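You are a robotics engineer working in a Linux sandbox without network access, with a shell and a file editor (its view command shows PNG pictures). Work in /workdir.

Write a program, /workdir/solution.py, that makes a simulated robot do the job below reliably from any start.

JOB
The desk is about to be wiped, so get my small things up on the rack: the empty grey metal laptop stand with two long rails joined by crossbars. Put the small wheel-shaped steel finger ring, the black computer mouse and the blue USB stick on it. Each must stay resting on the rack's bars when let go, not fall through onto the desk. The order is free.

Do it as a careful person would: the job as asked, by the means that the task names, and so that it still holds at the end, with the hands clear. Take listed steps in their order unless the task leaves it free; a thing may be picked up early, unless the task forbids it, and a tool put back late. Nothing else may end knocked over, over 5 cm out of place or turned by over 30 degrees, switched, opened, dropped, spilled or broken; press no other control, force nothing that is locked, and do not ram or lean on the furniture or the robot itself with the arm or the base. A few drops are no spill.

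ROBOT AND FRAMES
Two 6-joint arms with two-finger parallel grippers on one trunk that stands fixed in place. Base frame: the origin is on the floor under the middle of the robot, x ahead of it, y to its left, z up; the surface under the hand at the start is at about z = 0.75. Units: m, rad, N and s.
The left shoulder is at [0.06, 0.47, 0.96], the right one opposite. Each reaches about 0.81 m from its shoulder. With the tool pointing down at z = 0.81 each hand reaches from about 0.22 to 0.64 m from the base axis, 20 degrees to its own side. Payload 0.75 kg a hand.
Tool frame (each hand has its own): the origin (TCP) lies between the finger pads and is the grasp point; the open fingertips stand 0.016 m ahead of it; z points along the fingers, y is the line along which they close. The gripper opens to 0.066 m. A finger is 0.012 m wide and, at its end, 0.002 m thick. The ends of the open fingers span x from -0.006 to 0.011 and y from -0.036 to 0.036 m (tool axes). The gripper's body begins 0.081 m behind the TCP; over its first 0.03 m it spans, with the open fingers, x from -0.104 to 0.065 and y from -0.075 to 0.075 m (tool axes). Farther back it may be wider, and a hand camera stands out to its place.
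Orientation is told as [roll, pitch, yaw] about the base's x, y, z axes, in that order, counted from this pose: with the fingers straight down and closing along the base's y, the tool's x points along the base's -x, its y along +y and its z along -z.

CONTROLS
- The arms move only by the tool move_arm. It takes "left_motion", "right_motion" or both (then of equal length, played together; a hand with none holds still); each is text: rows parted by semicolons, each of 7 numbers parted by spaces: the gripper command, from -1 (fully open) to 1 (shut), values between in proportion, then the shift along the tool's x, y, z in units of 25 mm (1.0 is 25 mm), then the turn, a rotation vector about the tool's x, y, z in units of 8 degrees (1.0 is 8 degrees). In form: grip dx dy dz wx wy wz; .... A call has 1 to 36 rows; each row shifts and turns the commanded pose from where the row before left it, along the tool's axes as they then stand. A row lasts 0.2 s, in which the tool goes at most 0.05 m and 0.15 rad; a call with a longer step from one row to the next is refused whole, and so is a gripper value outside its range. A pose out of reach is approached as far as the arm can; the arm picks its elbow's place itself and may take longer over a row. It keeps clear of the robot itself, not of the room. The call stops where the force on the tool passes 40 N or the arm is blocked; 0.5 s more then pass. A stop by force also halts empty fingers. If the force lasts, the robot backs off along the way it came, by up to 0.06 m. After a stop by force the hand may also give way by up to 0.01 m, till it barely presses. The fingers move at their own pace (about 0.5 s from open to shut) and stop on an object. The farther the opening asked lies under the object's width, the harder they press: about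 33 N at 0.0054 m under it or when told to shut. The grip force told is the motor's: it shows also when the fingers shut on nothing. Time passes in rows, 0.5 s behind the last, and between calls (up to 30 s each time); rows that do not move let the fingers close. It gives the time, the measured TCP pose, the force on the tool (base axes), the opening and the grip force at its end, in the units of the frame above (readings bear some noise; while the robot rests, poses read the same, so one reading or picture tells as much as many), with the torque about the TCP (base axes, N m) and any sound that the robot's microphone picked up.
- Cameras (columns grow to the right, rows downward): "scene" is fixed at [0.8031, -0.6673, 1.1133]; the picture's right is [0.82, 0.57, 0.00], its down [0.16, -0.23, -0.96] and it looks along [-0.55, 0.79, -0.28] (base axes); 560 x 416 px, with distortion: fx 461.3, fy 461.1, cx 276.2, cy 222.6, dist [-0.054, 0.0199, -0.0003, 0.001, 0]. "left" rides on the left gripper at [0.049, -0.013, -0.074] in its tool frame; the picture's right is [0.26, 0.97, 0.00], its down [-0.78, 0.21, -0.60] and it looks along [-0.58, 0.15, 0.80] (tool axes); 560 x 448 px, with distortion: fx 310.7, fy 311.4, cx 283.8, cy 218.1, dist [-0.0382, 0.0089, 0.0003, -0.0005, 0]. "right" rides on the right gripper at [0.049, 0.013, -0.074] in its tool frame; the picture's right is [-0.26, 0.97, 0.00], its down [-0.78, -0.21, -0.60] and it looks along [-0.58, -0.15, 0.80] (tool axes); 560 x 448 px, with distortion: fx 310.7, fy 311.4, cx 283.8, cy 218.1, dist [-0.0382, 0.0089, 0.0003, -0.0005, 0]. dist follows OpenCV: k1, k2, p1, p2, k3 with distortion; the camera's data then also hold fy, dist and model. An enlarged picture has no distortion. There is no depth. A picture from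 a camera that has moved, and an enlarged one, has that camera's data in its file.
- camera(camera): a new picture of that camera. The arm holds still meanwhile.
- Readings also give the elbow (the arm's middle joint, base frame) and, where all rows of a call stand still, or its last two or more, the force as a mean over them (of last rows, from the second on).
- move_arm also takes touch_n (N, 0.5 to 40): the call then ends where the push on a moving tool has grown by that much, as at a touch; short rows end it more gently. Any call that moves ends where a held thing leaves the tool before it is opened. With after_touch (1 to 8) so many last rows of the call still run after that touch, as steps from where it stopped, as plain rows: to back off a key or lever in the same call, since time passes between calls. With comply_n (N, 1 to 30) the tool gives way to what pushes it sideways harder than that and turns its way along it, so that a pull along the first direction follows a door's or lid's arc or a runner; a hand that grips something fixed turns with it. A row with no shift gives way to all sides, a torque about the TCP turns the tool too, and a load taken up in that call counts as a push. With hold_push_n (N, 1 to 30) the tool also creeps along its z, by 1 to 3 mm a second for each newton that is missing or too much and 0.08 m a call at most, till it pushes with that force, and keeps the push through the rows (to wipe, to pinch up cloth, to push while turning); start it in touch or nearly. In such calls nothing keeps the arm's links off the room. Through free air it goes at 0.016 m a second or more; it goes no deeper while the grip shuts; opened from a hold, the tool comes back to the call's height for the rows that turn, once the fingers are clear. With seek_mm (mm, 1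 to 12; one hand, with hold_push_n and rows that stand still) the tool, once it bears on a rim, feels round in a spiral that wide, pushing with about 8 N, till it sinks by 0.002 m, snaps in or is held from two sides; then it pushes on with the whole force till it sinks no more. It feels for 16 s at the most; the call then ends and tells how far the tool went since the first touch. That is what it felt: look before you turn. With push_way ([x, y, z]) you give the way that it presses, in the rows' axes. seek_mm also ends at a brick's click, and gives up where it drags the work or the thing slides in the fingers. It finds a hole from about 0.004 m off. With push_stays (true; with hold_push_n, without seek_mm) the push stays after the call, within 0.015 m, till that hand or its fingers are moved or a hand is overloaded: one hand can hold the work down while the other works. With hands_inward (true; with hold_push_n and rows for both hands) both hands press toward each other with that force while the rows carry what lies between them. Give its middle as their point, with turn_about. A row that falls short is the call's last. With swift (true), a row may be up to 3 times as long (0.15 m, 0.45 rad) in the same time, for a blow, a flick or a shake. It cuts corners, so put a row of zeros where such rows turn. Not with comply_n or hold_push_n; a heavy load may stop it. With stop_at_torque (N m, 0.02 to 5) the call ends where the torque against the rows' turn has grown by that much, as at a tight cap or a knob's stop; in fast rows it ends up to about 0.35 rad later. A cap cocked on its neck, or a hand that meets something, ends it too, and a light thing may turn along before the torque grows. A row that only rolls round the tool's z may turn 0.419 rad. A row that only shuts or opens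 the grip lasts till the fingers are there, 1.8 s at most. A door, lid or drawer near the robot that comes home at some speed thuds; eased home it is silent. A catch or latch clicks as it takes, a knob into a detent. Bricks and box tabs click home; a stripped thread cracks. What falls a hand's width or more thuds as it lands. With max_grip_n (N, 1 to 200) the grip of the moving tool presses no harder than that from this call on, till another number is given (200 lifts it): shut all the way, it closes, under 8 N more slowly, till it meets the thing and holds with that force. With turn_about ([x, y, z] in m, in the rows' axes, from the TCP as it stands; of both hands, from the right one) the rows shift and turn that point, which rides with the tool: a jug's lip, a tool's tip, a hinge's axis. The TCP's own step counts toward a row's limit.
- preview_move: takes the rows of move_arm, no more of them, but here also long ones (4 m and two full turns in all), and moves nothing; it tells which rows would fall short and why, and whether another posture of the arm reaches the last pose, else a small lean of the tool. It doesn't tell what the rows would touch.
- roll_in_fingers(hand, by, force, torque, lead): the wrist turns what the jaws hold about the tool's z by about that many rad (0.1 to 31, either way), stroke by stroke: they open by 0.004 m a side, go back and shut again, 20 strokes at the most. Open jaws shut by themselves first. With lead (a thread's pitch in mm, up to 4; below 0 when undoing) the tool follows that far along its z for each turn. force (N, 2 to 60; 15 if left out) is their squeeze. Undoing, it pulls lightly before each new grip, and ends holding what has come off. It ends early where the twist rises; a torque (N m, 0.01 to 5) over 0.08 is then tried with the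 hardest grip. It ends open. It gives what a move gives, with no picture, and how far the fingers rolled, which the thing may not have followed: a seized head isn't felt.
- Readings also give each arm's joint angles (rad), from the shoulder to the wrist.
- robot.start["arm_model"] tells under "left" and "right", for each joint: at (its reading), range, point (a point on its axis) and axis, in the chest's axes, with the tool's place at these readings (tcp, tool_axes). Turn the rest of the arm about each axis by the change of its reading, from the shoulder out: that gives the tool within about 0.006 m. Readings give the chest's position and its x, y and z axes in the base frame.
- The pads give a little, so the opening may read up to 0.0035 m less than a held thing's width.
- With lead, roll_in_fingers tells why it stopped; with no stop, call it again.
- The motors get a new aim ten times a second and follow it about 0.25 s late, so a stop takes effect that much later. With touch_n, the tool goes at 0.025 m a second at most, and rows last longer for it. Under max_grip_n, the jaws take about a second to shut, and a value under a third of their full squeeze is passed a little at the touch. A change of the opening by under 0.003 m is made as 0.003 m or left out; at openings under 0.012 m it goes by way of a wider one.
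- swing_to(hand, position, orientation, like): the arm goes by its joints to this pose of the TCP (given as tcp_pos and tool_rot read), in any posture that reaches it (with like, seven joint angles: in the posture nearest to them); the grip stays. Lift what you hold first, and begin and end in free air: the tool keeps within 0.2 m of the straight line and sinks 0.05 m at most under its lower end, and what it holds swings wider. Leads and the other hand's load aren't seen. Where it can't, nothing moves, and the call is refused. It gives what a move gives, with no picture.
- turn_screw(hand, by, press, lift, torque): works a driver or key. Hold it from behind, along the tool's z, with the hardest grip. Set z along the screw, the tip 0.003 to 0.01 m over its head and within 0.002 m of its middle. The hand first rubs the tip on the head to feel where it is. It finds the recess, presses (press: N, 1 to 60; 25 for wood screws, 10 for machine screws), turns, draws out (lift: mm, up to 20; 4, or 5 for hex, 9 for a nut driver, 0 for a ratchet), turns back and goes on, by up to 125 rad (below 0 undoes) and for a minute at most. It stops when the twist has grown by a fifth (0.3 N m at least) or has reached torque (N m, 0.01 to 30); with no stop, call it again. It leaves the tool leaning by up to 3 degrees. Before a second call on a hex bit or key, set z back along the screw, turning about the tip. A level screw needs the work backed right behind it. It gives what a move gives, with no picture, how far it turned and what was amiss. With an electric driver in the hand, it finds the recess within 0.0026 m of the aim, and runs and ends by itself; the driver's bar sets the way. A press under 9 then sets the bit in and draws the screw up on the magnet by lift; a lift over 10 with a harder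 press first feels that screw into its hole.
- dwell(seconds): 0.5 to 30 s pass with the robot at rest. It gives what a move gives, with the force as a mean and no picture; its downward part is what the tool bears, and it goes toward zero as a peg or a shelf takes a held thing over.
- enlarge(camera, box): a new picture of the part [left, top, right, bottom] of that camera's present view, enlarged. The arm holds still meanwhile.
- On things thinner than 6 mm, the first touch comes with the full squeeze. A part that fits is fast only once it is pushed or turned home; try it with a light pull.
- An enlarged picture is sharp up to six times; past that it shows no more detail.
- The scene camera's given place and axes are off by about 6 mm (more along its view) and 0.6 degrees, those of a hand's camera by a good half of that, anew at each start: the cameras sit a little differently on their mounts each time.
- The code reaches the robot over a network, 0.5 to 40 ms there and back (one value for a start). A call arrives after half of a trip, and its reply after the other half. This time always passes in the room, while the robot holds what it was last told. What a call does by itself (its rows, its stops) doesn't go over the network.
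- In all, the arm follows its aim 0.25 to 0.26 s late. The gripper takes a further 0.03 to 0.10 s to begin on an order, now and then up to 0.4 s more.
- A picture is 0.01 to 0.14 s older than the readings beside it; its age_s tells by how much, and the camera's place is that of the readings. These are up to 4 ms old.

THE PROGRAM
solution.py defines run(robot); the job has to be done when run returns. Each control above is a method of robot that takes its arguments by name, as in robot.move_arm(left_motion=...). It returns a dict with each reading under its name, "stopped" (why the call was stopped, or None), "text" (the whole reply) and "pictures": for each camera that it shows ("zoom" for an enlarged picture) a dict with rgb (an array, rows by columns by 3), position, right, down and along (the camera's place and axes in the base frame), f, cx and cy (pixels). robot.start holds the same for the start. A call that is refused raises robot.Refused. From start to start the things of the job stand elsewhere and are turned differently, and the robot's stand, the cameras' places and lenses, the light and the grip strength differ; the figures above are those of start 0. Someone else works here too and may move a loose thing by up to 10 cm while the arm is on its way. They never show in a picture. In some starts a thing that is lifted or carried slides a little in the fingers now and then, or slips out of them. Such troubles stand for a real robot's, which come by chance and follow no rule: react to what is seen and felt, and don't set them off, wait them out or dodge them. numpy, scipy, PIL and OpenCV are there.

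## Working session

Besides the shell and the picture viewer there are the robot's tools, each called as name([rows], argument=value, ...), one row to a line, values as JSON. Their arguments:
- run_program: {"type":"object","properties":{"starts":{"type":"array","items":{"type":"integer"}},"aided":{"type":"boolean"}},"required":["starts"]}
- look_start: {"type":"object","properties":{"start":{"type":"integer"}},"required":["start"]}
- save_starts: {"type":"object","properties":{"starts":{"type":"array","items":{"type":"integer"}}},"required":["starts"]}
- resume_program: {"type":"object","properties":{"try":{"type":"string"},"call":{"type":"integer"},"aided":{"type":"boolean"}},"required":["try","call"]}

Start 0 reads:
time_s: 0.0
left_tcp_pos: [0.4183, 0.327, 1.0551]
left_tool_rot: [0.003, 0.012, -0.002]
left_wrist_force: [2.1, 0.1, 1.4]
left_torque: [-0.01, 0.07, -0.01]
left_opening: 0.0661
left_finger_force: 0.0
left_joint angles: [0.379, 0.098, 0.0, 1.468, 0.002, 1.59, 0.377]
left_elbow: [0.142, 0.437, 1.253]
right_tcp_pos: [0.2805, -0.0719, 0.9411]
right_tool_rot: [-0.011, 0.007, 0.002]
right_wrist_force: [0.7, -0.4, 0.7]
right_torque: [0.05, -0.03, 0.01]
right_opening: 0.0661
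right_finger_force: 0.0
right_joint angles: [1.065, 0.382, 0.0, 1.442, 0.0, 1.332, 1.063]
right_elbow: [0.141, -0.3239, 1.2161]
chest position: [-0.0001, 0.0, 0.9599]
chest axes: [[1.0, 0.0, 0.0], [0.0, 1.0, 0.0], [0.0, 0.0, 1.0]]
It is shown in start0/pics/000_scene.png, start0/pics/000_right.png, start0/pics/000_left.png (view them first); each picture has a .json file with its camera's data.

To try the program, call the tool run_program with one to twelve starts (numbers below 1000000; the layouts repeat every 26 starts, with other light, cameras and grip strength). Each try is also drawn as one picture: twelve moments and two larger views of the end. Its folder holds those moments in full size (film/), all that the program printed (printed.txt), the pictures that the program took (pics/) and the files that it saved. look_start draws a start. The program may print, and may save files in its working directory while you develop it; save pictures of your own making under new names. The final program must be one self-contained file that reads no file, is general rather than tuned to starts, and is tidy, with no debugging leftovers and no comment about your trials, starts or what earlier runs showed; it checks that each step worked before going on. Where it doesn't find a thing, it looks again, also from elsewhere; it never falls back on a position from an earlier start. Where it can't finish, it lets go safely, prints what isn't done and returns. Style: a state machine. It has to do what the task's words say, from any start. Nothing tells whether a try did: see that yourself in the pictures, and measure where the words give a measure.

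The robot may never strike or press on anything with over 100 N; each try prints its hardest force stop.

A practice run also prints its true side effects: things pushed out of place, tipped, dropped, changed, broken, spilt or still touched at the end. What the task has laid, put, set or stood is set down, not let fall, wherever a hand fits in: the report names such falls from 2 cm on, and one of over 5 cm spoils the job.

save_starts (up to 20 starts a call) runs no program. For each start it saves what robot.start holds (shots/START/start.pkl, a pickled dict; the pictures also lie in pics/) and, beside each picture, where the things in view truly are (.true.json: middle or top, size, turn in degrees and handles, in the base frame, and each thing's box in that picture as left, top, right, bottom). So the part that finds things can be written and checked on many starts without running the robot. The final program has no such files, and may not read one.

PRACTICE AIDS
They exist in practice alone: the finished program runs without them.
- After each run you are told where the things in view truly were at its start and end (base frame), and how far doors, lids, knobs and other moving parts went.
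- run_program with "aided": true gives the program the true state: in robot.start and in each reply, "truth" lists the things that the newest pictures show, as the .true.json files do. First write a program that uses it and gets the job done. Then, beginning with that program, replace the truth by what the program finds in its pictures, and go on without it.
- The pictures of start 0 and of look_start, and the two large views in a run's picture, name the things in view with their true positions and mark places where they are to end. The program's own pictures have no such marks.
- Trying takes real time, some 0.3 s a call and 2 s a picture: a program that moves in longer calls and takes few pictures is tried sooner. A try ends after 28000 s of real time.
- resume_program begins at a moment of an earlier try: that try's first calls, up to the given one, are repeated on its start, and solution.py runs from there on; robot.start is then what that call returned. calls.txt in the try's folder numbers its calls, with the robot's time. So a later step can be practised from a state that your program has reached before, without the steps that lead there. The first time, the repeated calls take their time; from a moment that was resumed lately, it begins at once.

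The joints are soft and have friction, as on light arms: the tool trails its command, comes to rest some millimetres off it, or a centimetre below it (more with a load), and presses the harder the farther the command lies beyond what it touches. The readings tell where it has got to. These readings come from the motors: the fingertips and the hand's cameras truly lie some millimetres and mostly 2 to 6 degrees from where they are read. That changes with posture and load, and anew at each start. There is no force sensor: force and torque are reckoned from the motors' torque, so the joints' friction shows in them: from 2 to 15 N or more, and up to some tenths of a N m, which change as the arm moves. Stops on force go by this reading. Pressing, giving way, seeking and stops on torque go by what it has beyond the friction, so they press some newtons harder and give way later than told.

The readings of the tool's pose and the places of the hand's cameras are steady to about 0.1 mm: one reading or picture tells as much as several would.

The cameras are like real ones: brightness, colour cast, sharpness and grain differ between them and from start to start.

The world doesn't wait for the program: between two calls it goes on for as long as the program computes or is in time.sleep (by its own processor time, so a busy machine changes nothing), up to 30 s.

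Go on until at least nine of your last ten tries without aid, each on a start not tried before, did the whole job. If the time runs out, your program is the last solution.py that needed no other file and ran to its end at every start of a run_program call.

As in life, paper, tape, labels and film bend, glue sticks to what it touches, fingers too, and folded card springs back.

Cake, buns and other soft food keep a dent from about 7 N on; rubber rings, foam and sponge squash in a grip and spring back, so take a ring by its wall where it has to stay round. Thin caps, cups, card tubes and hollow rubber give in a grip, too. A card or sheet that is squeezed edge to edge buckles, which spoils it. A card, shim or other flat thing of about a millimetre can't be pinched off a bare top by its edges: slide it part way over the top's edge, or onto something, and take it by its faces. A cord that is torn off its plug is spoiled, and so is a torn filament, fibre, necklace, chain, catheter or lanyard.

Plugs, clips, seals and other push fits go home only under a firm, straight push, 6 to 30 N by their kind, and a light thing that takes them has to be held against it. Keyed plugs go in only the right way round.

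```bash
cd /workdir; ls -laR . | head -50; cat start0/pics/*.json; nproc; free -g; python3 -V; pip list 2>/dev/null
```

```text
.:
total 16
drwxr-xr-x  4 agent agent 4096 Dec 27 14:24 .
drwxr-xr-x 22 root  root  4096 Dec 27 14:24 ..
drwxr-xr-x  2 agent agent 4096 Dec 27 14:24 pics
drwxr-xr-x  3 agent agent 4096 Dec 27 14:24 start0

./pics:
total 8
drwxr-xr-x 2 agent agent 4096 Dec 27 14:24 .
drwxr-xr-x 4 agent agent 4096 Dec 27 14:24 ..

./start0:
total 12
drwxr-xr-x 3 agent agent 4096 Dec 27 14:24 .
drwxr-xr-x 4 agent agent 4096 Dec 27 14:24 ..
drwxr-xr-x 2 agent agent 4096 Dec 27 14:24 pics

./start0/pics:
total 964
drwxr-xr-x 2 agent agent   4096 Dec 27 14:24 .
drwxr-xr-x 3 agent agent   4096 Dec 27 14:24 ..
-rw-r--r-- 1 agent agent    277 Jan  1  1970 000_left.json
-rw-r--r-- 1 agent agent 342525 Jan  1  1970 000_left.png
-rw-r--r-- 1 agent agent    279 Jan  1  1970 000_right.json
-rw-r--r-- 1 agent agent 310240 Jan  1  1970 000_right.png
-rw-r--r-- 1 agent agent    272 Jan  1  1970 000_scene.json
-rw-r--r-- 1 agent agent 308647 Jan  1  1970 000_scene.png
{"position": [0.3705, 0.3137, 1.1299], "right": [-0.2554, 0.9669, 0.0062], "down": [0.7819, 0.2027, 0.5895], "along": [0.5687, 0.1553, -0.8078], "f": 310.7, "cx": 283.8, "cy": 218.1, "fy": 311.4, "dist": [-0.0382, 0.0089, 0.0003, -0.0005, 0], "model": "radial", "age_s": 0.038}{"position": [0.2319, -0.0586, 1.0145], "right": [0.2543, 0.9671, -0.0115], "down": [0.7791, -0.1978, 0.5949], "along": [0.573, -0.1602, -0.8037], "f": 310.7, "cx": 283.8, "cy": 218.1, "fy": 311.4, "dist": [-0.0382, 0.0089, 0.0003, -0.0005, 0], "model": "radial", "age_s": 0.018}{"position": [0.8031, -0.6673, 1.1133], "right": [0.8221, 0.5693, 0.0], "down": [0.16, -0.2311, -0.9597], "along": [-0.5463, 0.789, -0.2811], "f": 461.3, "cx": 276.2, "cy":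 222.6, "fy": 461.1, "dist": [-0.054, 0.0199, -0.0003, 0.001, 0], "model": "radial", "age_s": 0.035}2
               total        used        free      shared  buff/cache   available
Mem:               3           0           3           0           0           3
Swap:              0           0           0
Python 3.13.15
```

View /workdir/start0/pics/000_scene.png

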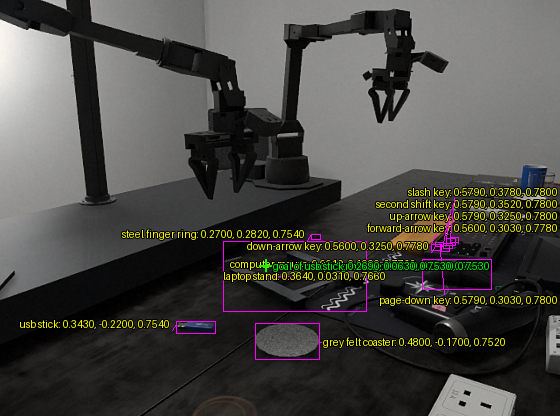

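View /workdir/start0/pics/000_right.png

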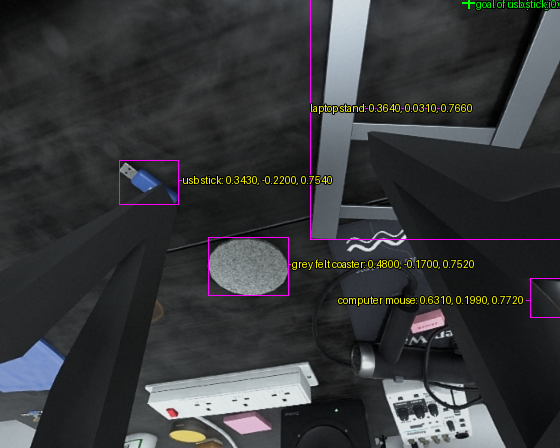

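View /workdir/start0/pics/000_left.png

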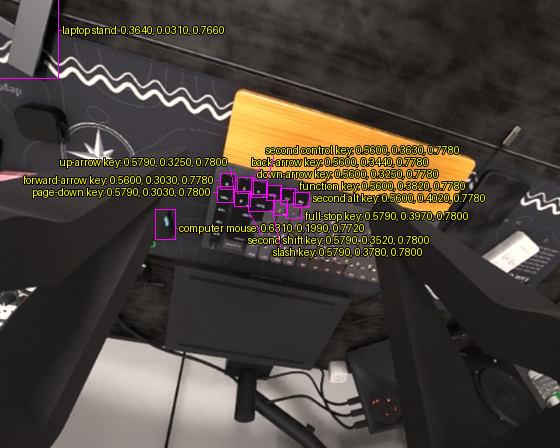

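save_starts(starts=[0,1,2,3,4,5,6,7,8,9,10,11,12,13,14,15,16,17,18,19])

```text
shots/0: start.pkl, pics/000_scene.true.json, pics/000_right.true.json, pics/000_left.true.json
shots/1: start.pkl, pics/000_scene.true.json, pics/000_right.true.json, pics/000_left.true.json
shots/2: start.pkl, pics/000_scene.true.json, pics/000_right.true.json, pics/000_left.true.json
shots/3: start.pkl, pics/000_scene.true.json, pics/000_right.true.json, pics/000_left.true.json
shots/4: start.pkl, pics/000_scene.true.json, pics/000_right.true.json, pics/000_left.true.json
shots/5: start.pkl, pics/000_scene.true.json, pics/000_right.true.json, pics/000_left.true.json
shots/6: start.pkl, pics/000_scene.true.json, pics/000_right.true.json, pics/000_left.true.json
shots/7: start.pkl, pics/000_scene.true.json, pics/000_right.true.json, pics/000_left.true.json
shots/8: start.pkl, pics/000_scene.true.json, pics/000_right.true.json, pics/000_left.true.json
shots/9: start.pkl, pics/000_scene.true.json, pics/000_right.true.json, pics/000_left.true.json
shots/10: start.pkl, pics/000_scene.true.json, pics/000_right.true.json, pics/000_left.true.json
shots/11: start.pkl, pics/000_scene.true.json, pics/000_right.true.json, pics/000_left.true.json
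shots/12: start.pkl, pics/000_scene.true.json, pics/000_right.true.json, pics/000_left.true.json
shots/13: start.pkl, pics/000_scene.true.json, pics/000_right.true.json, pics/000_left.true.json
shots/14: start.pkl, pics/000_scene.true.json, pics/000_right.true.json, pics/000_left.true.json
shots/15: start.pkl, pics/000_scene.true.json, pics/000_right.true.json, pics/000_left.true.json
shots/16: start.pkl, pics/000_scene.true.json, pics/000_right.true.json, pics/000_left.true.json
shots/17: start.pkl, pics/000_scene.true.json, pics/000_right.true.json, pics/000_left.true.json
shots/18: start.pkl, pics/000_scene.true.json, pics/000_right.true.json, pics/000_left.true.json
shots/19: start.pkl, pics/000_scene.true.json, pics/000_right.true.json, pics/000_left.true.json
```

save_starts(starts=[20,21,22,23,24,25,26,27,28,29])

```text
shots/20: start.pkl, pics/000_scene.true.json, pics/000_right.true.json, pics/000_left.true.json
shots/21: start.pkl, pics/000_scene.true.json, pics/000_right.true.json, pics/000_left.true.json
shots/22: start.pkl, pics/000_scene.true.json, pics/000_right.true.json, pics/000_left.true.json
shots/23: start.pkl, pics/000_scene.true.json, pics/000_right.true.json, pics/000_left.true.json
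shots/24: start.pkl, pics/000_scene.true.json, pics/000_right.true.json, pics/000_left.true.json
shots/25: start.pkl, pics/000_scene.true.json, pics/000_right.true.json, pics/000_left.true.json
shots/26: start.pkl, pics/000_scene.true.json, pics/000_right.true.json, pics/000_left.true.json
shots/27: start.pkl, pics/000_scene.true.json, pics/000_right.true.json, pics/000_left.true.json
shots/28: start.pkl, pics/000_scene.true.json, pics/000_right.true.json, pics/000_left.true.json
shots/29: start.pkl, pics/000_scene.true.json, pics/000_right.true.json, pics/000_left.true.json
```

```bash
cd /workdir; mkdir -p v; cat > mont.py <<'E'
import sys,cv2,numpy as np
def mont(ims,cols,out=None):
    h=max(i.shape[0] for i in ims);w=max(i.shape[1] for i in ims)
    rows=(len(ims)+cols-1)//cols
    M=np.zeros((rows*h,cols*w,3),np.uint8)
    for k,i in enumerate(ims):
        if i.ndim==2:i=cv2.cvtColor(i,cv2.COLOR_GRAY2BGR)
        M[k//cols*h:k//cols*h+i.shape[0],k%cols*w:k%cols*w+i.shape[1]]=i
    if out: cv2.imwrite(out,M)
    return M
if __name__=='__main__':
    mont([cv2.imread(f) for f in sys.argv[3:]],int(sys.argv[2]),sys.argv[1])
E
python3 mont.py v/a.png 3 shots/{0,1,2}/pics/000_{scene,left,right}.png;python3 mont.py v/b.png 3 shots/{3,4,5}/pics/000_{scene,left,right}.png
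```

```text
(no output)
```

View /workdir/v/a.png

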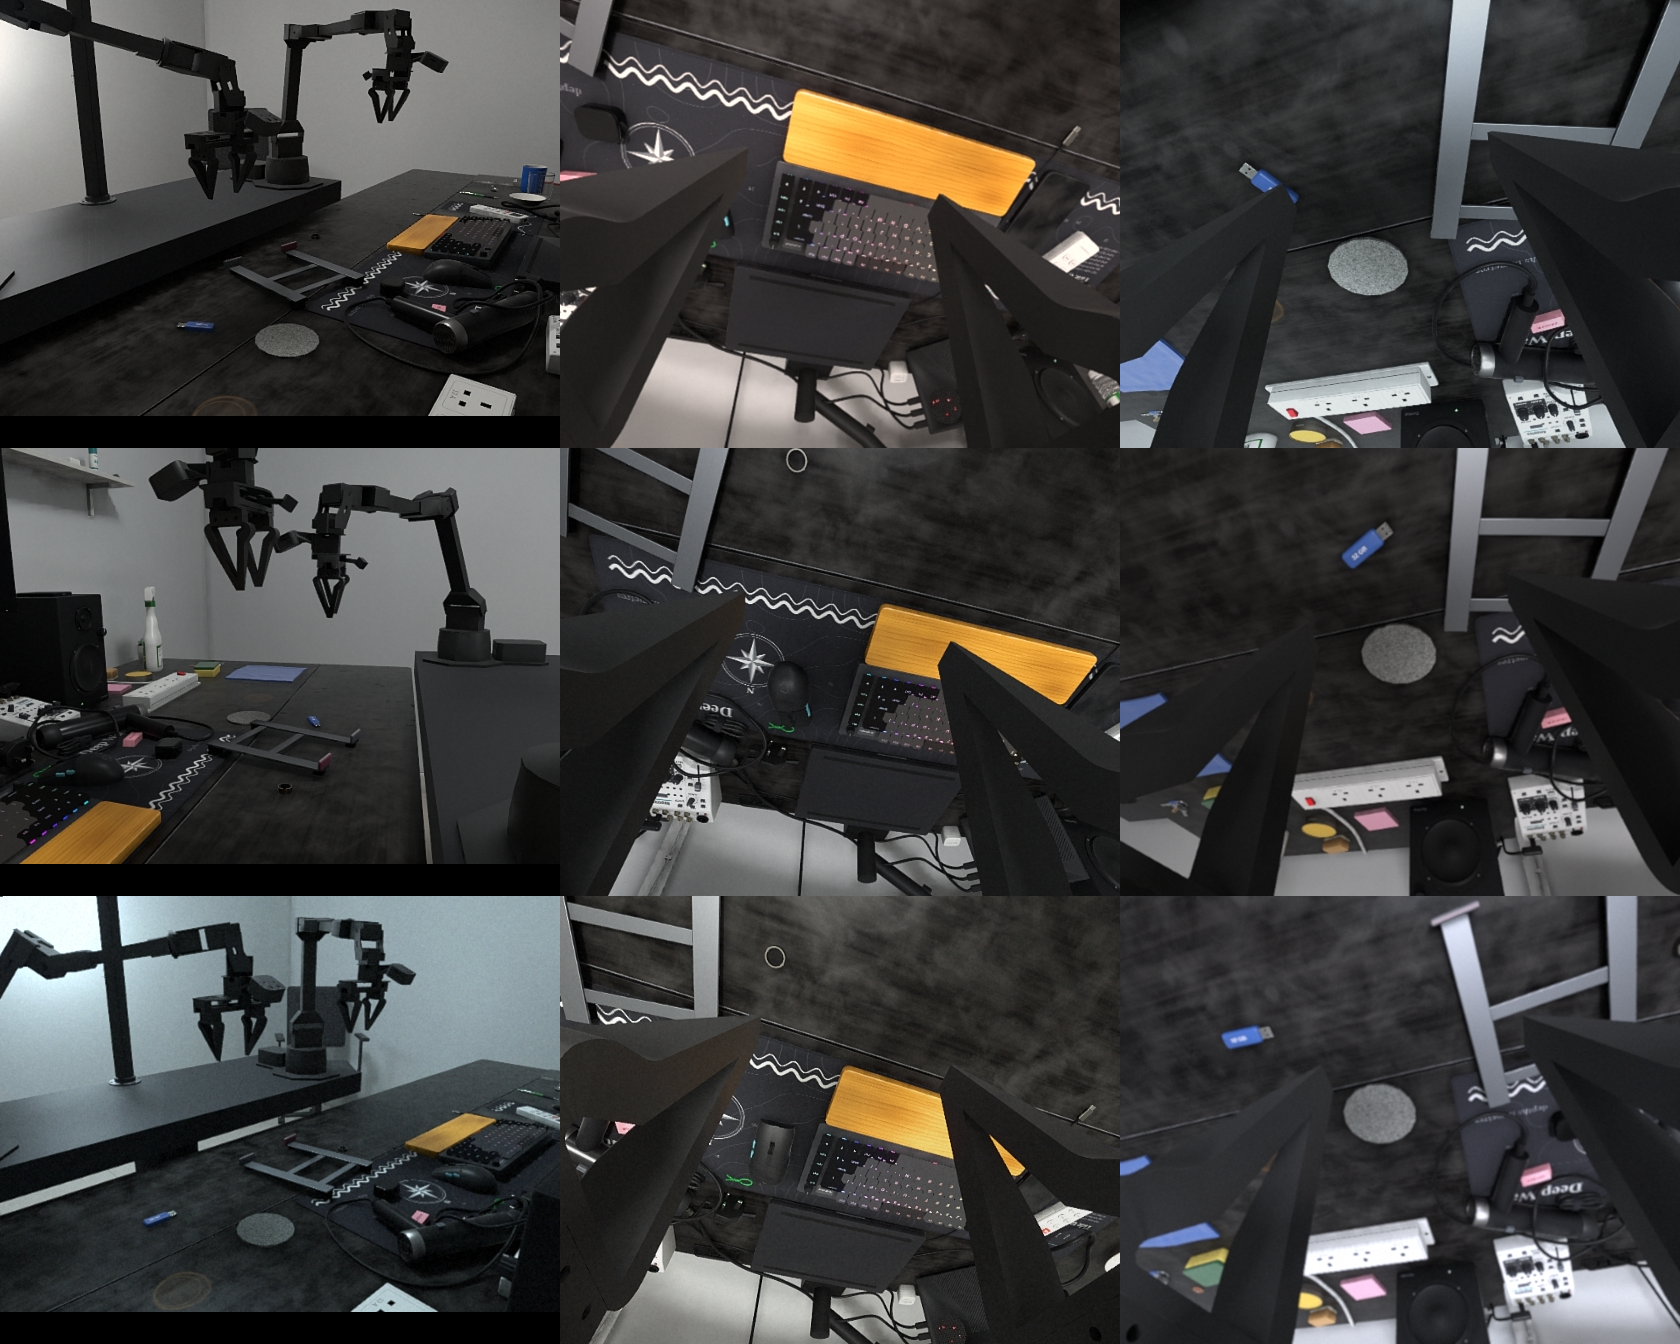

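look_start(start=19)

```text
time_s: 0.0
left_tcp_pos: [0.3668, 0.3345, 0.991]
left_tool_rot: [0.004, 0.007, -0.002]
left_wrist_force: [-0.6, -0.3, 0.0]
left_torque: [0.03, -0.06, 0.01]
left_opening: 0.0661
left_finger_force: 0.1
left_joint angles: [0.417, -0.045, 0.0, 1.859, 0.0, 1.339, 0.415]
left_elbow: [0.1019, 0.451, 1.2619]
right_tcp_pos: [0.2897, -0.0149, 1.0698]
right_tool_rot: [-0.012, 0.005, 0.002]
right_wrist_force: [-0.5, -0.9, -1.0]
right_torque: [0.05, 0.0, -0.02]
right_opening: 0.0661
right_finger_force: 0.0
right_joint angles: [1.103, 0.679, 0.0, 0.503, 0.0, 1.974, 1.101]
right_elbow: [0.1661, -0.26, 1.1562]
chest position: [-0.0, 0.0, 0.96]
chest axes: [[1.0, -0.0002, 0.0], [0.0002, 1.0, 0.0], [0.0, 0.0, 1.0]]
pictures: runs/003_start19/pics/000_scene.png, runs/003_start19/pics/000_right.png, runs/003_start19/pics/000_left.png
```

View /workdir/v/b.png

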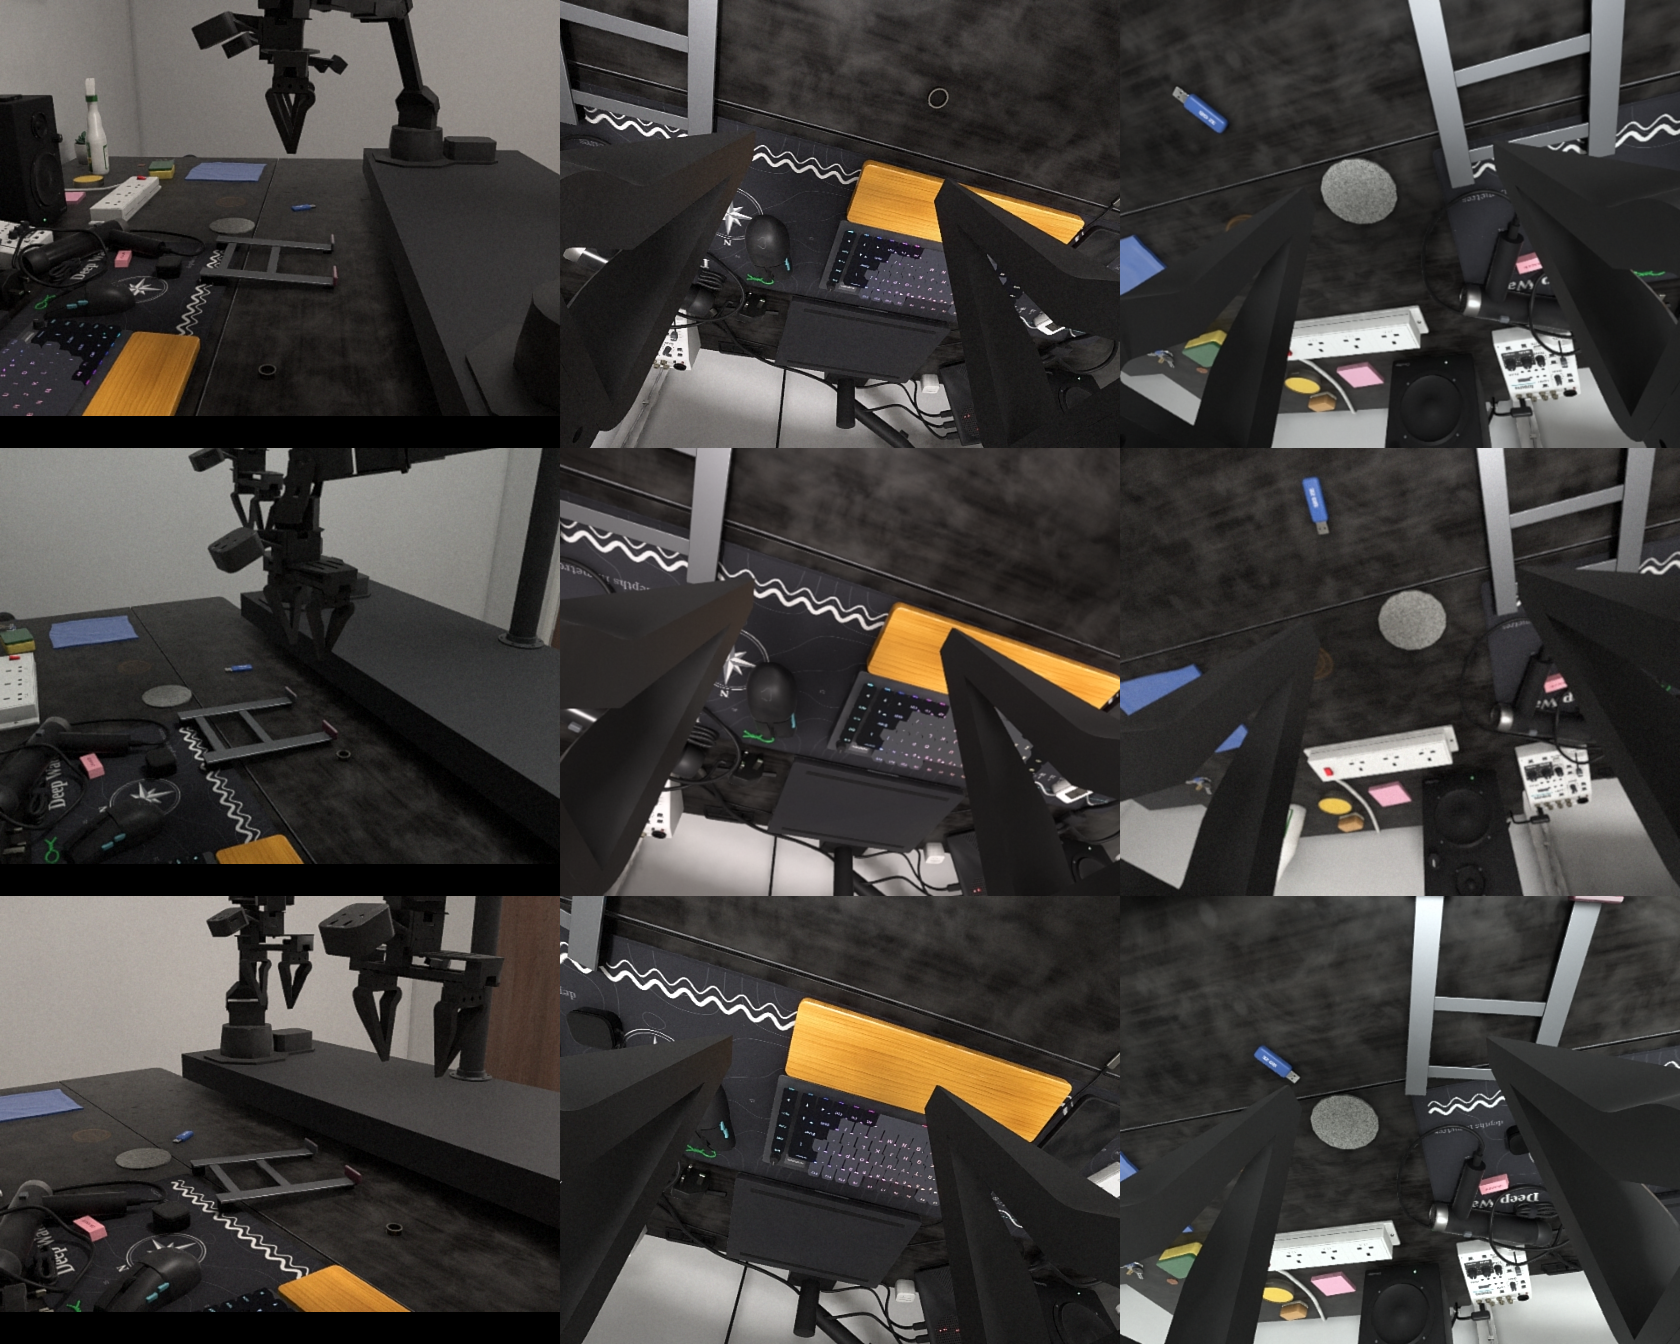

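```bash
cd /workdir; ls runs/003_start19 runs/003_start19/pics; python3 mont.py v/a.png 3 runs/003_start19/pics/000_{scene,left,right}.png
```

```text
runs/003_start19:
pics

runs/003_start19/pics:
000_left.json
000_left.png
000_right.json
000_right.png
000_scene.json
000_scene.png
```

View /workdir/v/a.png

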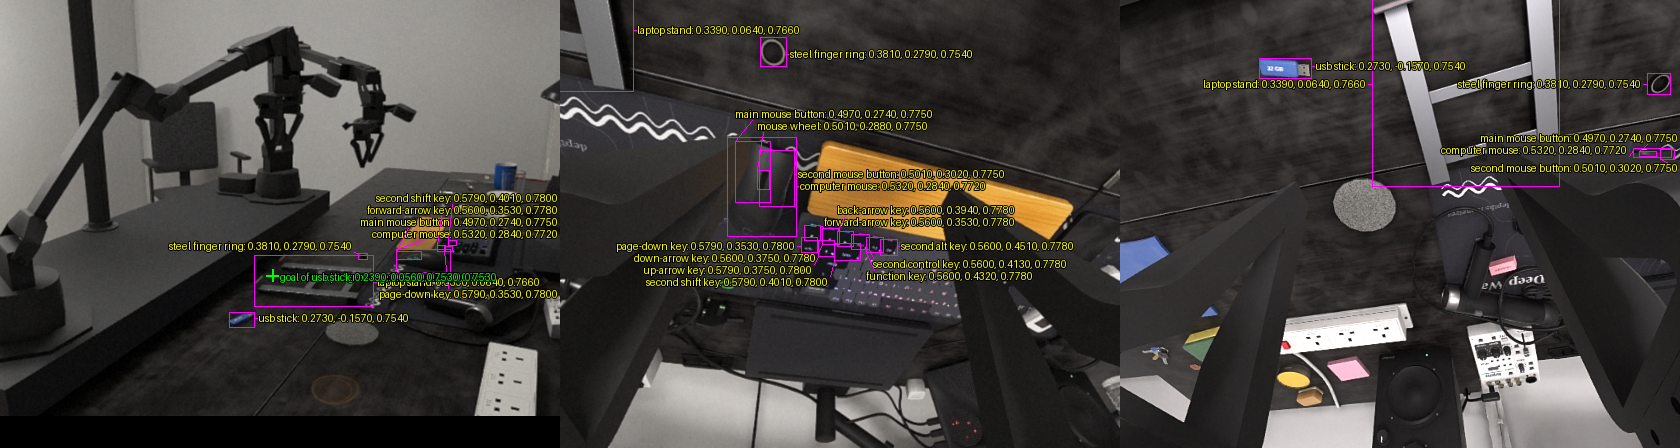

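```bash
cd /workdir; cat > base.py <<'E'
import numpy as np, cv2, pickle
from scipy.spatial.transform import Rotation as Rot
R0=np.diag([-1.,1,-1])
def rpy(r): return Rot.from_euler('xyz',r).as_matrix()@R0
LOG=[]
def rec(tag,r):
    LOG.append((tag,r)); return r
def dump():
    pickle.dump(LOG,open('log.pkl','wb'))
class Arm:
    def __init__(s,robot,side):
        s.robot=robot;s.side=side;s.last=robot.start
        s.p,s.R=s.meas();s.g=-1
    def meas(s):
        return np.array(s.last[s.side+'_tcp_pos']),rpy(s.last[s.side+'_tool_rot'])
    def go(s,p,R,step=0.03,rs=0.12,tag='',**kw):
        p=np.array(p,float)
        d=p-s.p;w=Rot.from_matrix(s.R.T@R).as_rotvec()
        n=int(max(1,np.ceil(np.linalg.norm(d)/step),np.ceil(np.linalg.norm(w)/rs)))
        rows=[];Rc=s.R
        for i in range(n):
            rows.append([s.g,*(Rc.T@d/n/0.025),*(w/n/np.radians(8))])
            Rc=Rc@Rot.from_rotvec(w/n).as_matrix()
        for k in range(0,n,36):
            t=';'.join(' '.join('%.5f'%x for x in r) for r in rows[k:k+36])
            s.last=s.robot.move_arm(**{s.side+'_motion':t},**kw)
        s.p,s.R=p,R
        s.last['cmd']=(p,R)
        rec(tag,s.last)
        mp,mR=s.meas()
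        print(tag,s.side,'t',s.last['time_s'],'err',np.round((mp-p)*1000,1),np.round(np.degrees(Rot.from_matrix(mR@R.T).as_rotvec()),2),s.last['stopped'],s.last[s.side+'_wrist_force'],list(s.last.get('pictures',{})))
        return s.last
E
cat base.py > solution.py; cat >> solution.py <<'E'
def run(robot):
    print([a for a in dir(robot) if not a.startswith('_')])
    T={t['name']:t for t in robot.start['truth']} if isinstance(robot.start['truth'],list) else robot.start['truth']
    print(T)
    rec('start',robot.start)
    L=Arm(robot,'left');Rr=Arm(robot,'right')
    D=rpy([0,0,0])
    for i in range(3): L.go(L.p,L.R,tag='zero')
    print(L.last['text'])
    Rr.go([0.33,-0.28,0.98],D,tag='park')
    st=np.array(T['laptop stand']['centre'])
    L.go([st[0]+0.03,st[1]+0.05,0.97],rpy([0,0.35,0]),tag='stand')
    r=rec('z',robot.enlarge(camera='left',box=[140,0,420,224]));print(r['text'],{k:v for k,v in r['pictures']['zoom'].items() if k!='rgb'},r['pictures']['zoom']['rgb'].shape)
    L.go([st[0],st[1]+0.02,0.88],rpy([0,0,0]),tag='stand2')
    L.go([st[0],st[1]+0.14,0.84],rpy([0,0,-1.2]),tag='stand3')
    rec('z',robot.enlarge(camera='left',box=[140,0,420,224]))
    m=np.array(T['computer mouse']['centre'])
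    L.go([m[0]-0.02,m[1],0.90],rpy([0,0,0.2]),tag='mouse')
    rec('z',robot.enlarge(camera='left',box=[180,60,380,220]))
    L.go([m[0]-0.0,m[1],0.84],rpy([0,0,-0.1]),tag='mouse')
    rec('z',robot.enlarge(camera='left',box=[140,0,420,224]))
    L.go([m[0]-0.02,m[1]+0.05,0.84],rpy([0,0,-1.5]),tag='mouse')
    rec('z',robot.enlarge(camera='left',box=[140,40,420,264]))
    m=np.array(T['steel finger ring']['centre'])
    L.go([m[0],m[1],0.86],rpy([0,0,0]),tag='ring')
    L.go([m[0],m[1],0.80],rpy([0,0,0]),tag='ring')
    rec('z',robot.enlarge(camera='left',box=[160,90,420,298]))
    for g in (-0.5,0,0.5,1):
        L.g=g;L.go(L.p,L.R,tag='grip');print(L.last['left_opening'],L.last['left_finger_force'])
    for n in ('laptop stand','computer mouse'):
        b=[t for t in rec('c',robot.camera(camera='scene'))['truth'] if t['name']==n][0]['box']
        rec('z',robot.enlarge(camera='scene',box=[b[0]-10,b[1]-20,b[2]+10,b[3]+20]))
    dump()
E
```

```text
(no output)
```

run_program(starts=[19], aided=true)

```text
start 19: the program crashed; ended at 26 s after 23 calls; force stops 0; side effects: none; picture: runs/004_start19/film.png
truly, at the start (base frame, m): steel finger ring middle [0.381, 0.279, 0.754], turned -171.0 degrees; laptop stand middle [0.339, 0.064, 0.766], turned -86.0 degrees; computer mouse middle [0.532, 0.284, 0.772], turned 83.0 degrees; usb stick middle [0.273, -0.157, 0.754], turned 74.0 degrees; second mouse button middle [0.501, 0.302, 0.775], slid to -0.0 (shut 0.0, open 0.001); mouse wheel middle [0.501, 0.288, 0.775], turned to -0.0 degrees (shut 0.0, open 360.0); main mouse button middle [0.497, 0.274, 0.775], slid to -0.0 (shut 0.0, open 0.001); forward-arrow key middle [0.56, 0.353, 0.778], slid to -0.0 (shut 0.0, open 0.004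); down-arrow key middle [0.56, 0.375, 0.778], slid to -0.0 (shut 0.0, open 0.004); back-arrow key middle [0.56, 0.394, 0.778], slid to -0.0 (shut 0.0, open 0.004); second control key middle [0.56, 0.413, 0.778], slid to -0.0 (shut 0.0, open 0.004); page-down key middle [0.579, 0.353, 0.78], slid to -0.0 (shut 0.0, open 0.004); up-arrow key middle [0.579, 0.375, 0.78], slid to -0.0 (shut 0.0, open 0.004); function key middle [0.56, 0.432, 0.778], slid to -0.0 (shut 0.0, open 0.004); second shift key middle [0.579, 0.401, 0.78], slid to -0.0 (shut 0.0, open 0.004); second alt key middle [0.56, 0.451, 0.778], slid to -0.0 (shut 0.0, open 0.004)
truly, at the end (base frame, m): steel finger ring middle [0.381, 0.279, 0.754], turned -171.0 degrees; laptop stand middle [0.339, 0.064, 0.766], turned -86.0 degrees; computer mouse middle [0.532, 0.284, 0.772], turned 83.0 degrees; usb stick middle [0.273, -0.157, 0.754], turned 74.0 degrees; main mouse button middle [0.497, 0.274, 0.775], slid to -0.0 (shut 0.0, open 0.001); mouse wheel middle [0.501, 0.288, 0.775], turned to -0.0 degrees (shut 0.0, open 360.0); second mouse button middle [0.501, 0.302, 0.775], slid to -0.0 (shut 0.0, open 0.001); forward-arrow key middle [0.56, 0.353, 0.778], slid to -0.0 (shut 0.0, open 0.004); down-arrow key middle [0.56, 0.375, 0.778], slid to -0.0 (shut 0.0, open 0.004); page-down key middle [0.579, 0.353, 0.78], slid to -0.0 (shut 0.0, open 0.004); back-arrow key middle [0.56, 0.394, 0.778], slid to -0.0 (shut 0.0, open 0.004); up-arrow key middle [0.579, 0.375, 0.78], slid to -0.0 (shut 0.0, open 0.004); earbud case lid middle [0.548, 0.126, 0.774], turned to -0.0 degrees (shut 0.0, open 105.0); second control key middle [0.56, 0.413, 0.778], slid to -0.0 (shut 0.0, open 0.004); earbud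 case middle [0.548, 0.126, 0.761], turned -85.0 degrees; page-up key middle [0.598, 0.353, 0.781], slid to -0.0 (shut 0.0, open 0.004)
truly, parts that move: second mouse button slides from 0 (shut) to 1 (open) mm: -0 at the start, -0 to -0 on the way, -0 at the end; mouse wheel turns from 0 (shut) to 360 (open) degrees: -0 at the start, -0 to -0 on the way, -0 at the end; main mouse button slides from 0 (shut) to 1 (open) mm: -0 at the start, -0 to -0 on the way, -0 at the end; forward-arrow key slides from 0 (shut) to 4 (open) mm: -0 at the start, -0 to -0 on the way, -0 at the end; down-arrow key slides from 0 (shut) to 4 (open) mm: -0 at the start, -0 to -0 on the way, -0 at the end; back-arrow key slides from 0 (shut) to 4 (open) mm: -0 at the start, -0 to -0 on the way, -0 at the end; second control key slides from 0 (shut) to 4 (open) mm: -0 at the start, -0 to -0 on the way, -0 at the end; page-down key slides from 0 (shut) to 4 (open) mm: -0 at the start, -0 to -0 on the way, -0 at the end
0.045, 0.0, 1.857, 0.0, 1.339, 0.415]
left_elbow: [0.1019, 0.451, 1.2619]
right_tcp_pos: [0.2896, -0.015, 1.0702]
right_tool_rot: [-0.012, 0.007, 0.001]
right_wrist_force: [-7.8, -16.1, -10.1]
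right_mean force: [-8.78, -16.93, -11.15]
right_torque: [0.31, -0.29, -0.1]
right_opening: 0.0661
right_finger_force: 0.0
right_joint angles: [1.103, 0.681, 0.0, 0.501, 0.002, 1.976, 1.101]
right_elbow: [0.1661, -0.26, 1.1562]
left joints allow a turn about the tool's z of: [3.316, -2.618]
chest position: [-0.0, 0.0, 0.96]
chest axes: [[1.0, 0.0, 0.0], [0.0, 1.0, 0.0], [0.0, 0.0, 1.0]]
park right t 4.8 err [ 0.   1.3 -3.9] [-0.06  0.92  0.  ] None [14.4, 10.3, 2.0] []
stand left t 6.9 err [2.7 1.7 2. ] [ 0.27 -0.34  0.19] None [-14.6, 15.2, -5.1] []
1.95 times; it has an f, cx and cy of its own {'position': array([0.3511, 0.1023, 1.0582]), 'right': array([-0.2434,  0.9656,  0.0916]), 'down': array([0.9314, 0.2062, 0.3   ]), 'along': array([ 0.2708,  0.1583, -0.9495]), 'f': 604.8, 'cx': 287.2, 'cy': 433.9, 'age_s': 0.031} (445, 560, 3)
stand2 left t 8.5 err [ -0.2   2.1 -14.2] [ 1.72  0.97 -0.01] None [13.0, -15.8, -2.6] []
stand3 left t 11.0 err [-1.1 -0.4 -9.1] [1.31 1.07 0.29] None [11.0, -11.7, -4.5] []
mouse left t 14.0 err [-1.  -2.4  3. ] [ 0.04 -0.22 -0.57] None [-16.6, 6.3, -1.9] []
mouse left t 15.1 err [-3.6 -0.5  2.3] [0.01 0.11 0.34] None [-16.0, 6.2, 1.8] []
mouse left t 18.1 err [ -2.4  -1.8 -14.2] [0.5  1.87 0.12] None [17.3, -5.9, -4.9] []
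ring left t 21.2 err [ 1.  -0.1 -8.9] [ 0.69  1.03 -0.12] None [14.1, -7.2, -4.6] []
ring left t 22.2 err [ 2.7 -1.6  5. ] [-0.29 -0.69 -0.  ] None [1.0, -2.5, 5.7] []
grip left t 23.1 err [ 2.5 -1.1  3. ] [-0.34 -0.52  0.11] None [-1.3, 0.0, 4.1] []
0.0502 0.0
grip left t 24.1 err [ 2.3 -0.9  2.6] [-0.23 -0.52  0.11] None [-3.7, 0.5, 3.6] []
0.0331 0.0
grip left t 25.0 err [ 1.8 -0.8  2.2] [-0.29 -0.29 -0.  ] None [3.2, -2.9, 4.2] []
0.016 0.1
grip left t 25.9 err [ 2.3 -0.8  2. ] [-0.4  -0.52 -0.  ] None [3.4, -1.4, 5.5] []
0.0 26.0
Traceback (most recent call last):
  File "solution.py", line 63, in run
    b=[t for t in rec('c',robot.camera(camera='scene'))['truth'] if t['name']==n][0]['box']
      ~~~~~~~~~~~~~~~~~~~~~~~~~~~~~~~~~~~~~~~~~~~~~~~~~~~~~~~~~~~~~~~~~~~~~~~~~~~~~~^^^^^^^
KeyError: 'box'
```

```bash
cd /workdir; ls runs/004_start19 runs/004_start19/*/; head -c 3500 runs/004_start19/printed.txt | cut -c1-300; cat runs/004_start19/calls.txt | cut -c1-150|head -8; python3 mont.py v/a.png 3 runs/004_start19/pics/*zoom*.png
```

```text
runs/004_start19:
calls.txt
film
film.png
pics
printed.txt
solution.py

runs/004_start19/film/:
00_0s.png
01_0s.png
02_7s.png
03_7s.png
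04_14s.png
05_14s.png
06_21s.png
07_21s.png
08_26s.png
09_26s.png
10_26s.png
11_26s.png

runs/004_start19/pics/:
000_left.json
000_left.png
000_right.json
000_right.png
000_scene.json
000_scene.png
007_zoom.json
007_zoom.png
010_zoom.json
010_zoom.png
013_zoom.json
013_zoom.png
015_zoom.json
015_zoom.png
017_zoom.json
017_zoom.png
021_zoom.json
021_zoom.png
026_scene.json
026_scene.png
['Refused', 'start']
{'steel finger ring': {'name': 'steel finger ring', 'centre': [0.381, 0.279, 0.754], 'size': [0.022, 0.021, 0.008], 'yaw': -171.0, 'tilt': 0, 'foot_top_z': [0.75, 0.758]}, 'laptop stand': {'name': 'laptop stand', 'centre': [0.339, 0.064, 0.766], 'size': [0.189, 0.217, 0.031], 'yaw': -86.0, 'tilt': 2
zero left t 0.8 err [-0.1  0.   0. ] [0. 0. 0.] None [-3.3, 0.6, -2.4] []
zero left t 1.5 err [0.  0.  0.1] [0. 0. 0.] None [-3.8, 1.1, -2.9] []
zero left t 2.2 err [0.  0.  0.1] [0. 0. 0.] None [-4.2, 0.8, -2.5] []
time_s: 2.2
left_tcp_pos: [0.3668, 0.3345, 0.9911]
left_tool_rot: [0.004, 0.007, -0.002]
left_wrist_force: [-4.2, 0.8, -2.5]
left_mean force: [-3.63, 1.84, -2.24]
left_torque: [-0.18, -0.31, 0.01]
left_opening: 0.0661
left_finger_force: 0.0
left_joint angles: [0.417, -0.045, 0.0, 1.857, 0.0, 1.339, 0.415]
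left_elbow: [0.1019, 0.451, 1.2619]
right_tcp_pos: [0.2896, -0.015, 1.0702]
right_tool_rot: [-0.012, 0.007, 0.001]
right_wrist_force: [-7.8, -16.1, -10.1]
right_mean force: [-8.78, -16.93, -11.15]
right_torque: [0.31, -0.29, -0.1]
right_opening: 0.0661
right_finger_force: 0.0
right_join
1 0.8 s move_arm
2 1.5 s move_arm
3 2.2 s move_arm
4 4.8 s move_arm
5 6.9 s move_arm
6 6.9 s enlarge
7 8.5 s move_arm
8 11.0 s move_arm
```

View /workdir/v/a.png

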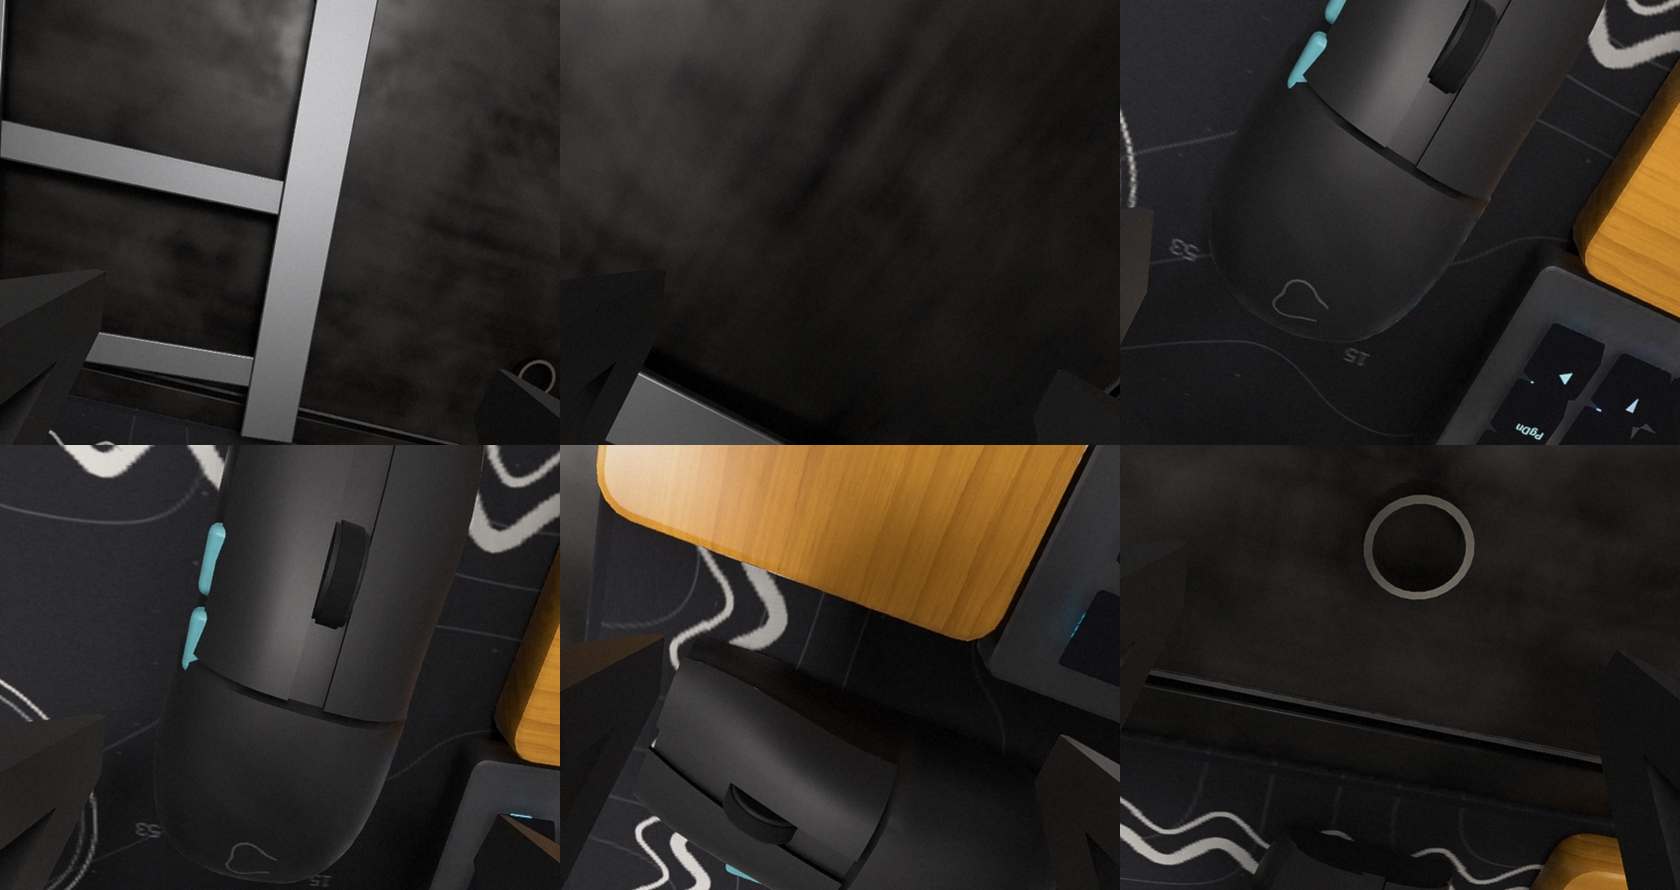

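```bash
cd /workdir; sed -i 's/^        print(tag,s.side/        if s.last["stopped"]: print(tag,s.side/' base.py; cat base.py > solution.py; cat >> solution.py <<'E'
def run(robot):
    T={t['name']:t for t in robot.start['truth']}
    rec('start',robot.start)
    L=Arm(robot,'left');Rr=Arm(robot,'right')
    D=rpy([0,0,0])
    rng=np.random.default_rng(1)
    Rr.go([0.33,-0.33,1.0],D,tag='park')
    st=np.array(T['laptop stand']['centre'])
    m=np.array(T['computer mouse']['centre'])
    def snap(A):
        r=robot.camera(camera=A.side); r.pop('truth',None); rec('cam_'+A.side,r)
    for i in range(36):
        a=rng.uniform()
        p=np.array([rng.uniform(0.33,0.58),rng.uniform(st[1]-0.08,0.36),rng.uniform(0.87,1.02)])
        while np.hypot(p[0]-0.06,p[1]-0.47)>0.57: p[:2]+=0.02*(np.array([0.06,0.47])-p[:2])
        yaw=rng.uniform(-1.3,1.0)
        R=Rot.from_euler('z',yaw).as_matrix()@rpy([rng.uniform(-0.15,0.15),rng.uniform(-0.3,0.45),0])
        L.go(p,R,tag='mv');snap(L)
    L.go([0.35,0.4,1.0],D,tag='park')
    for i in range(24):
        p=np.array([rng.uniform(0.33,0.52),rng.uniform(-0.25,st[1]+0.05),rng.uniform(0.87,1.02)])
        while np.hypot(p[0]-0.06,p[1]+0.47)>0.57: p[:2]+=0.02*(np.array([0.06,-0.47])-p[:2])
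        yaw=rng.uniform(-0.5,1.3)
        R=Rot.from_euler('z',yaw).as_matrix()@rpy([rng.uniform(-0.15,0.15),rng.uniform(-0.3,0.45),0])
        Rr.go(p,R,tag='mv');snap(Rr)
    dump()
E
```

```text
(no output)
```

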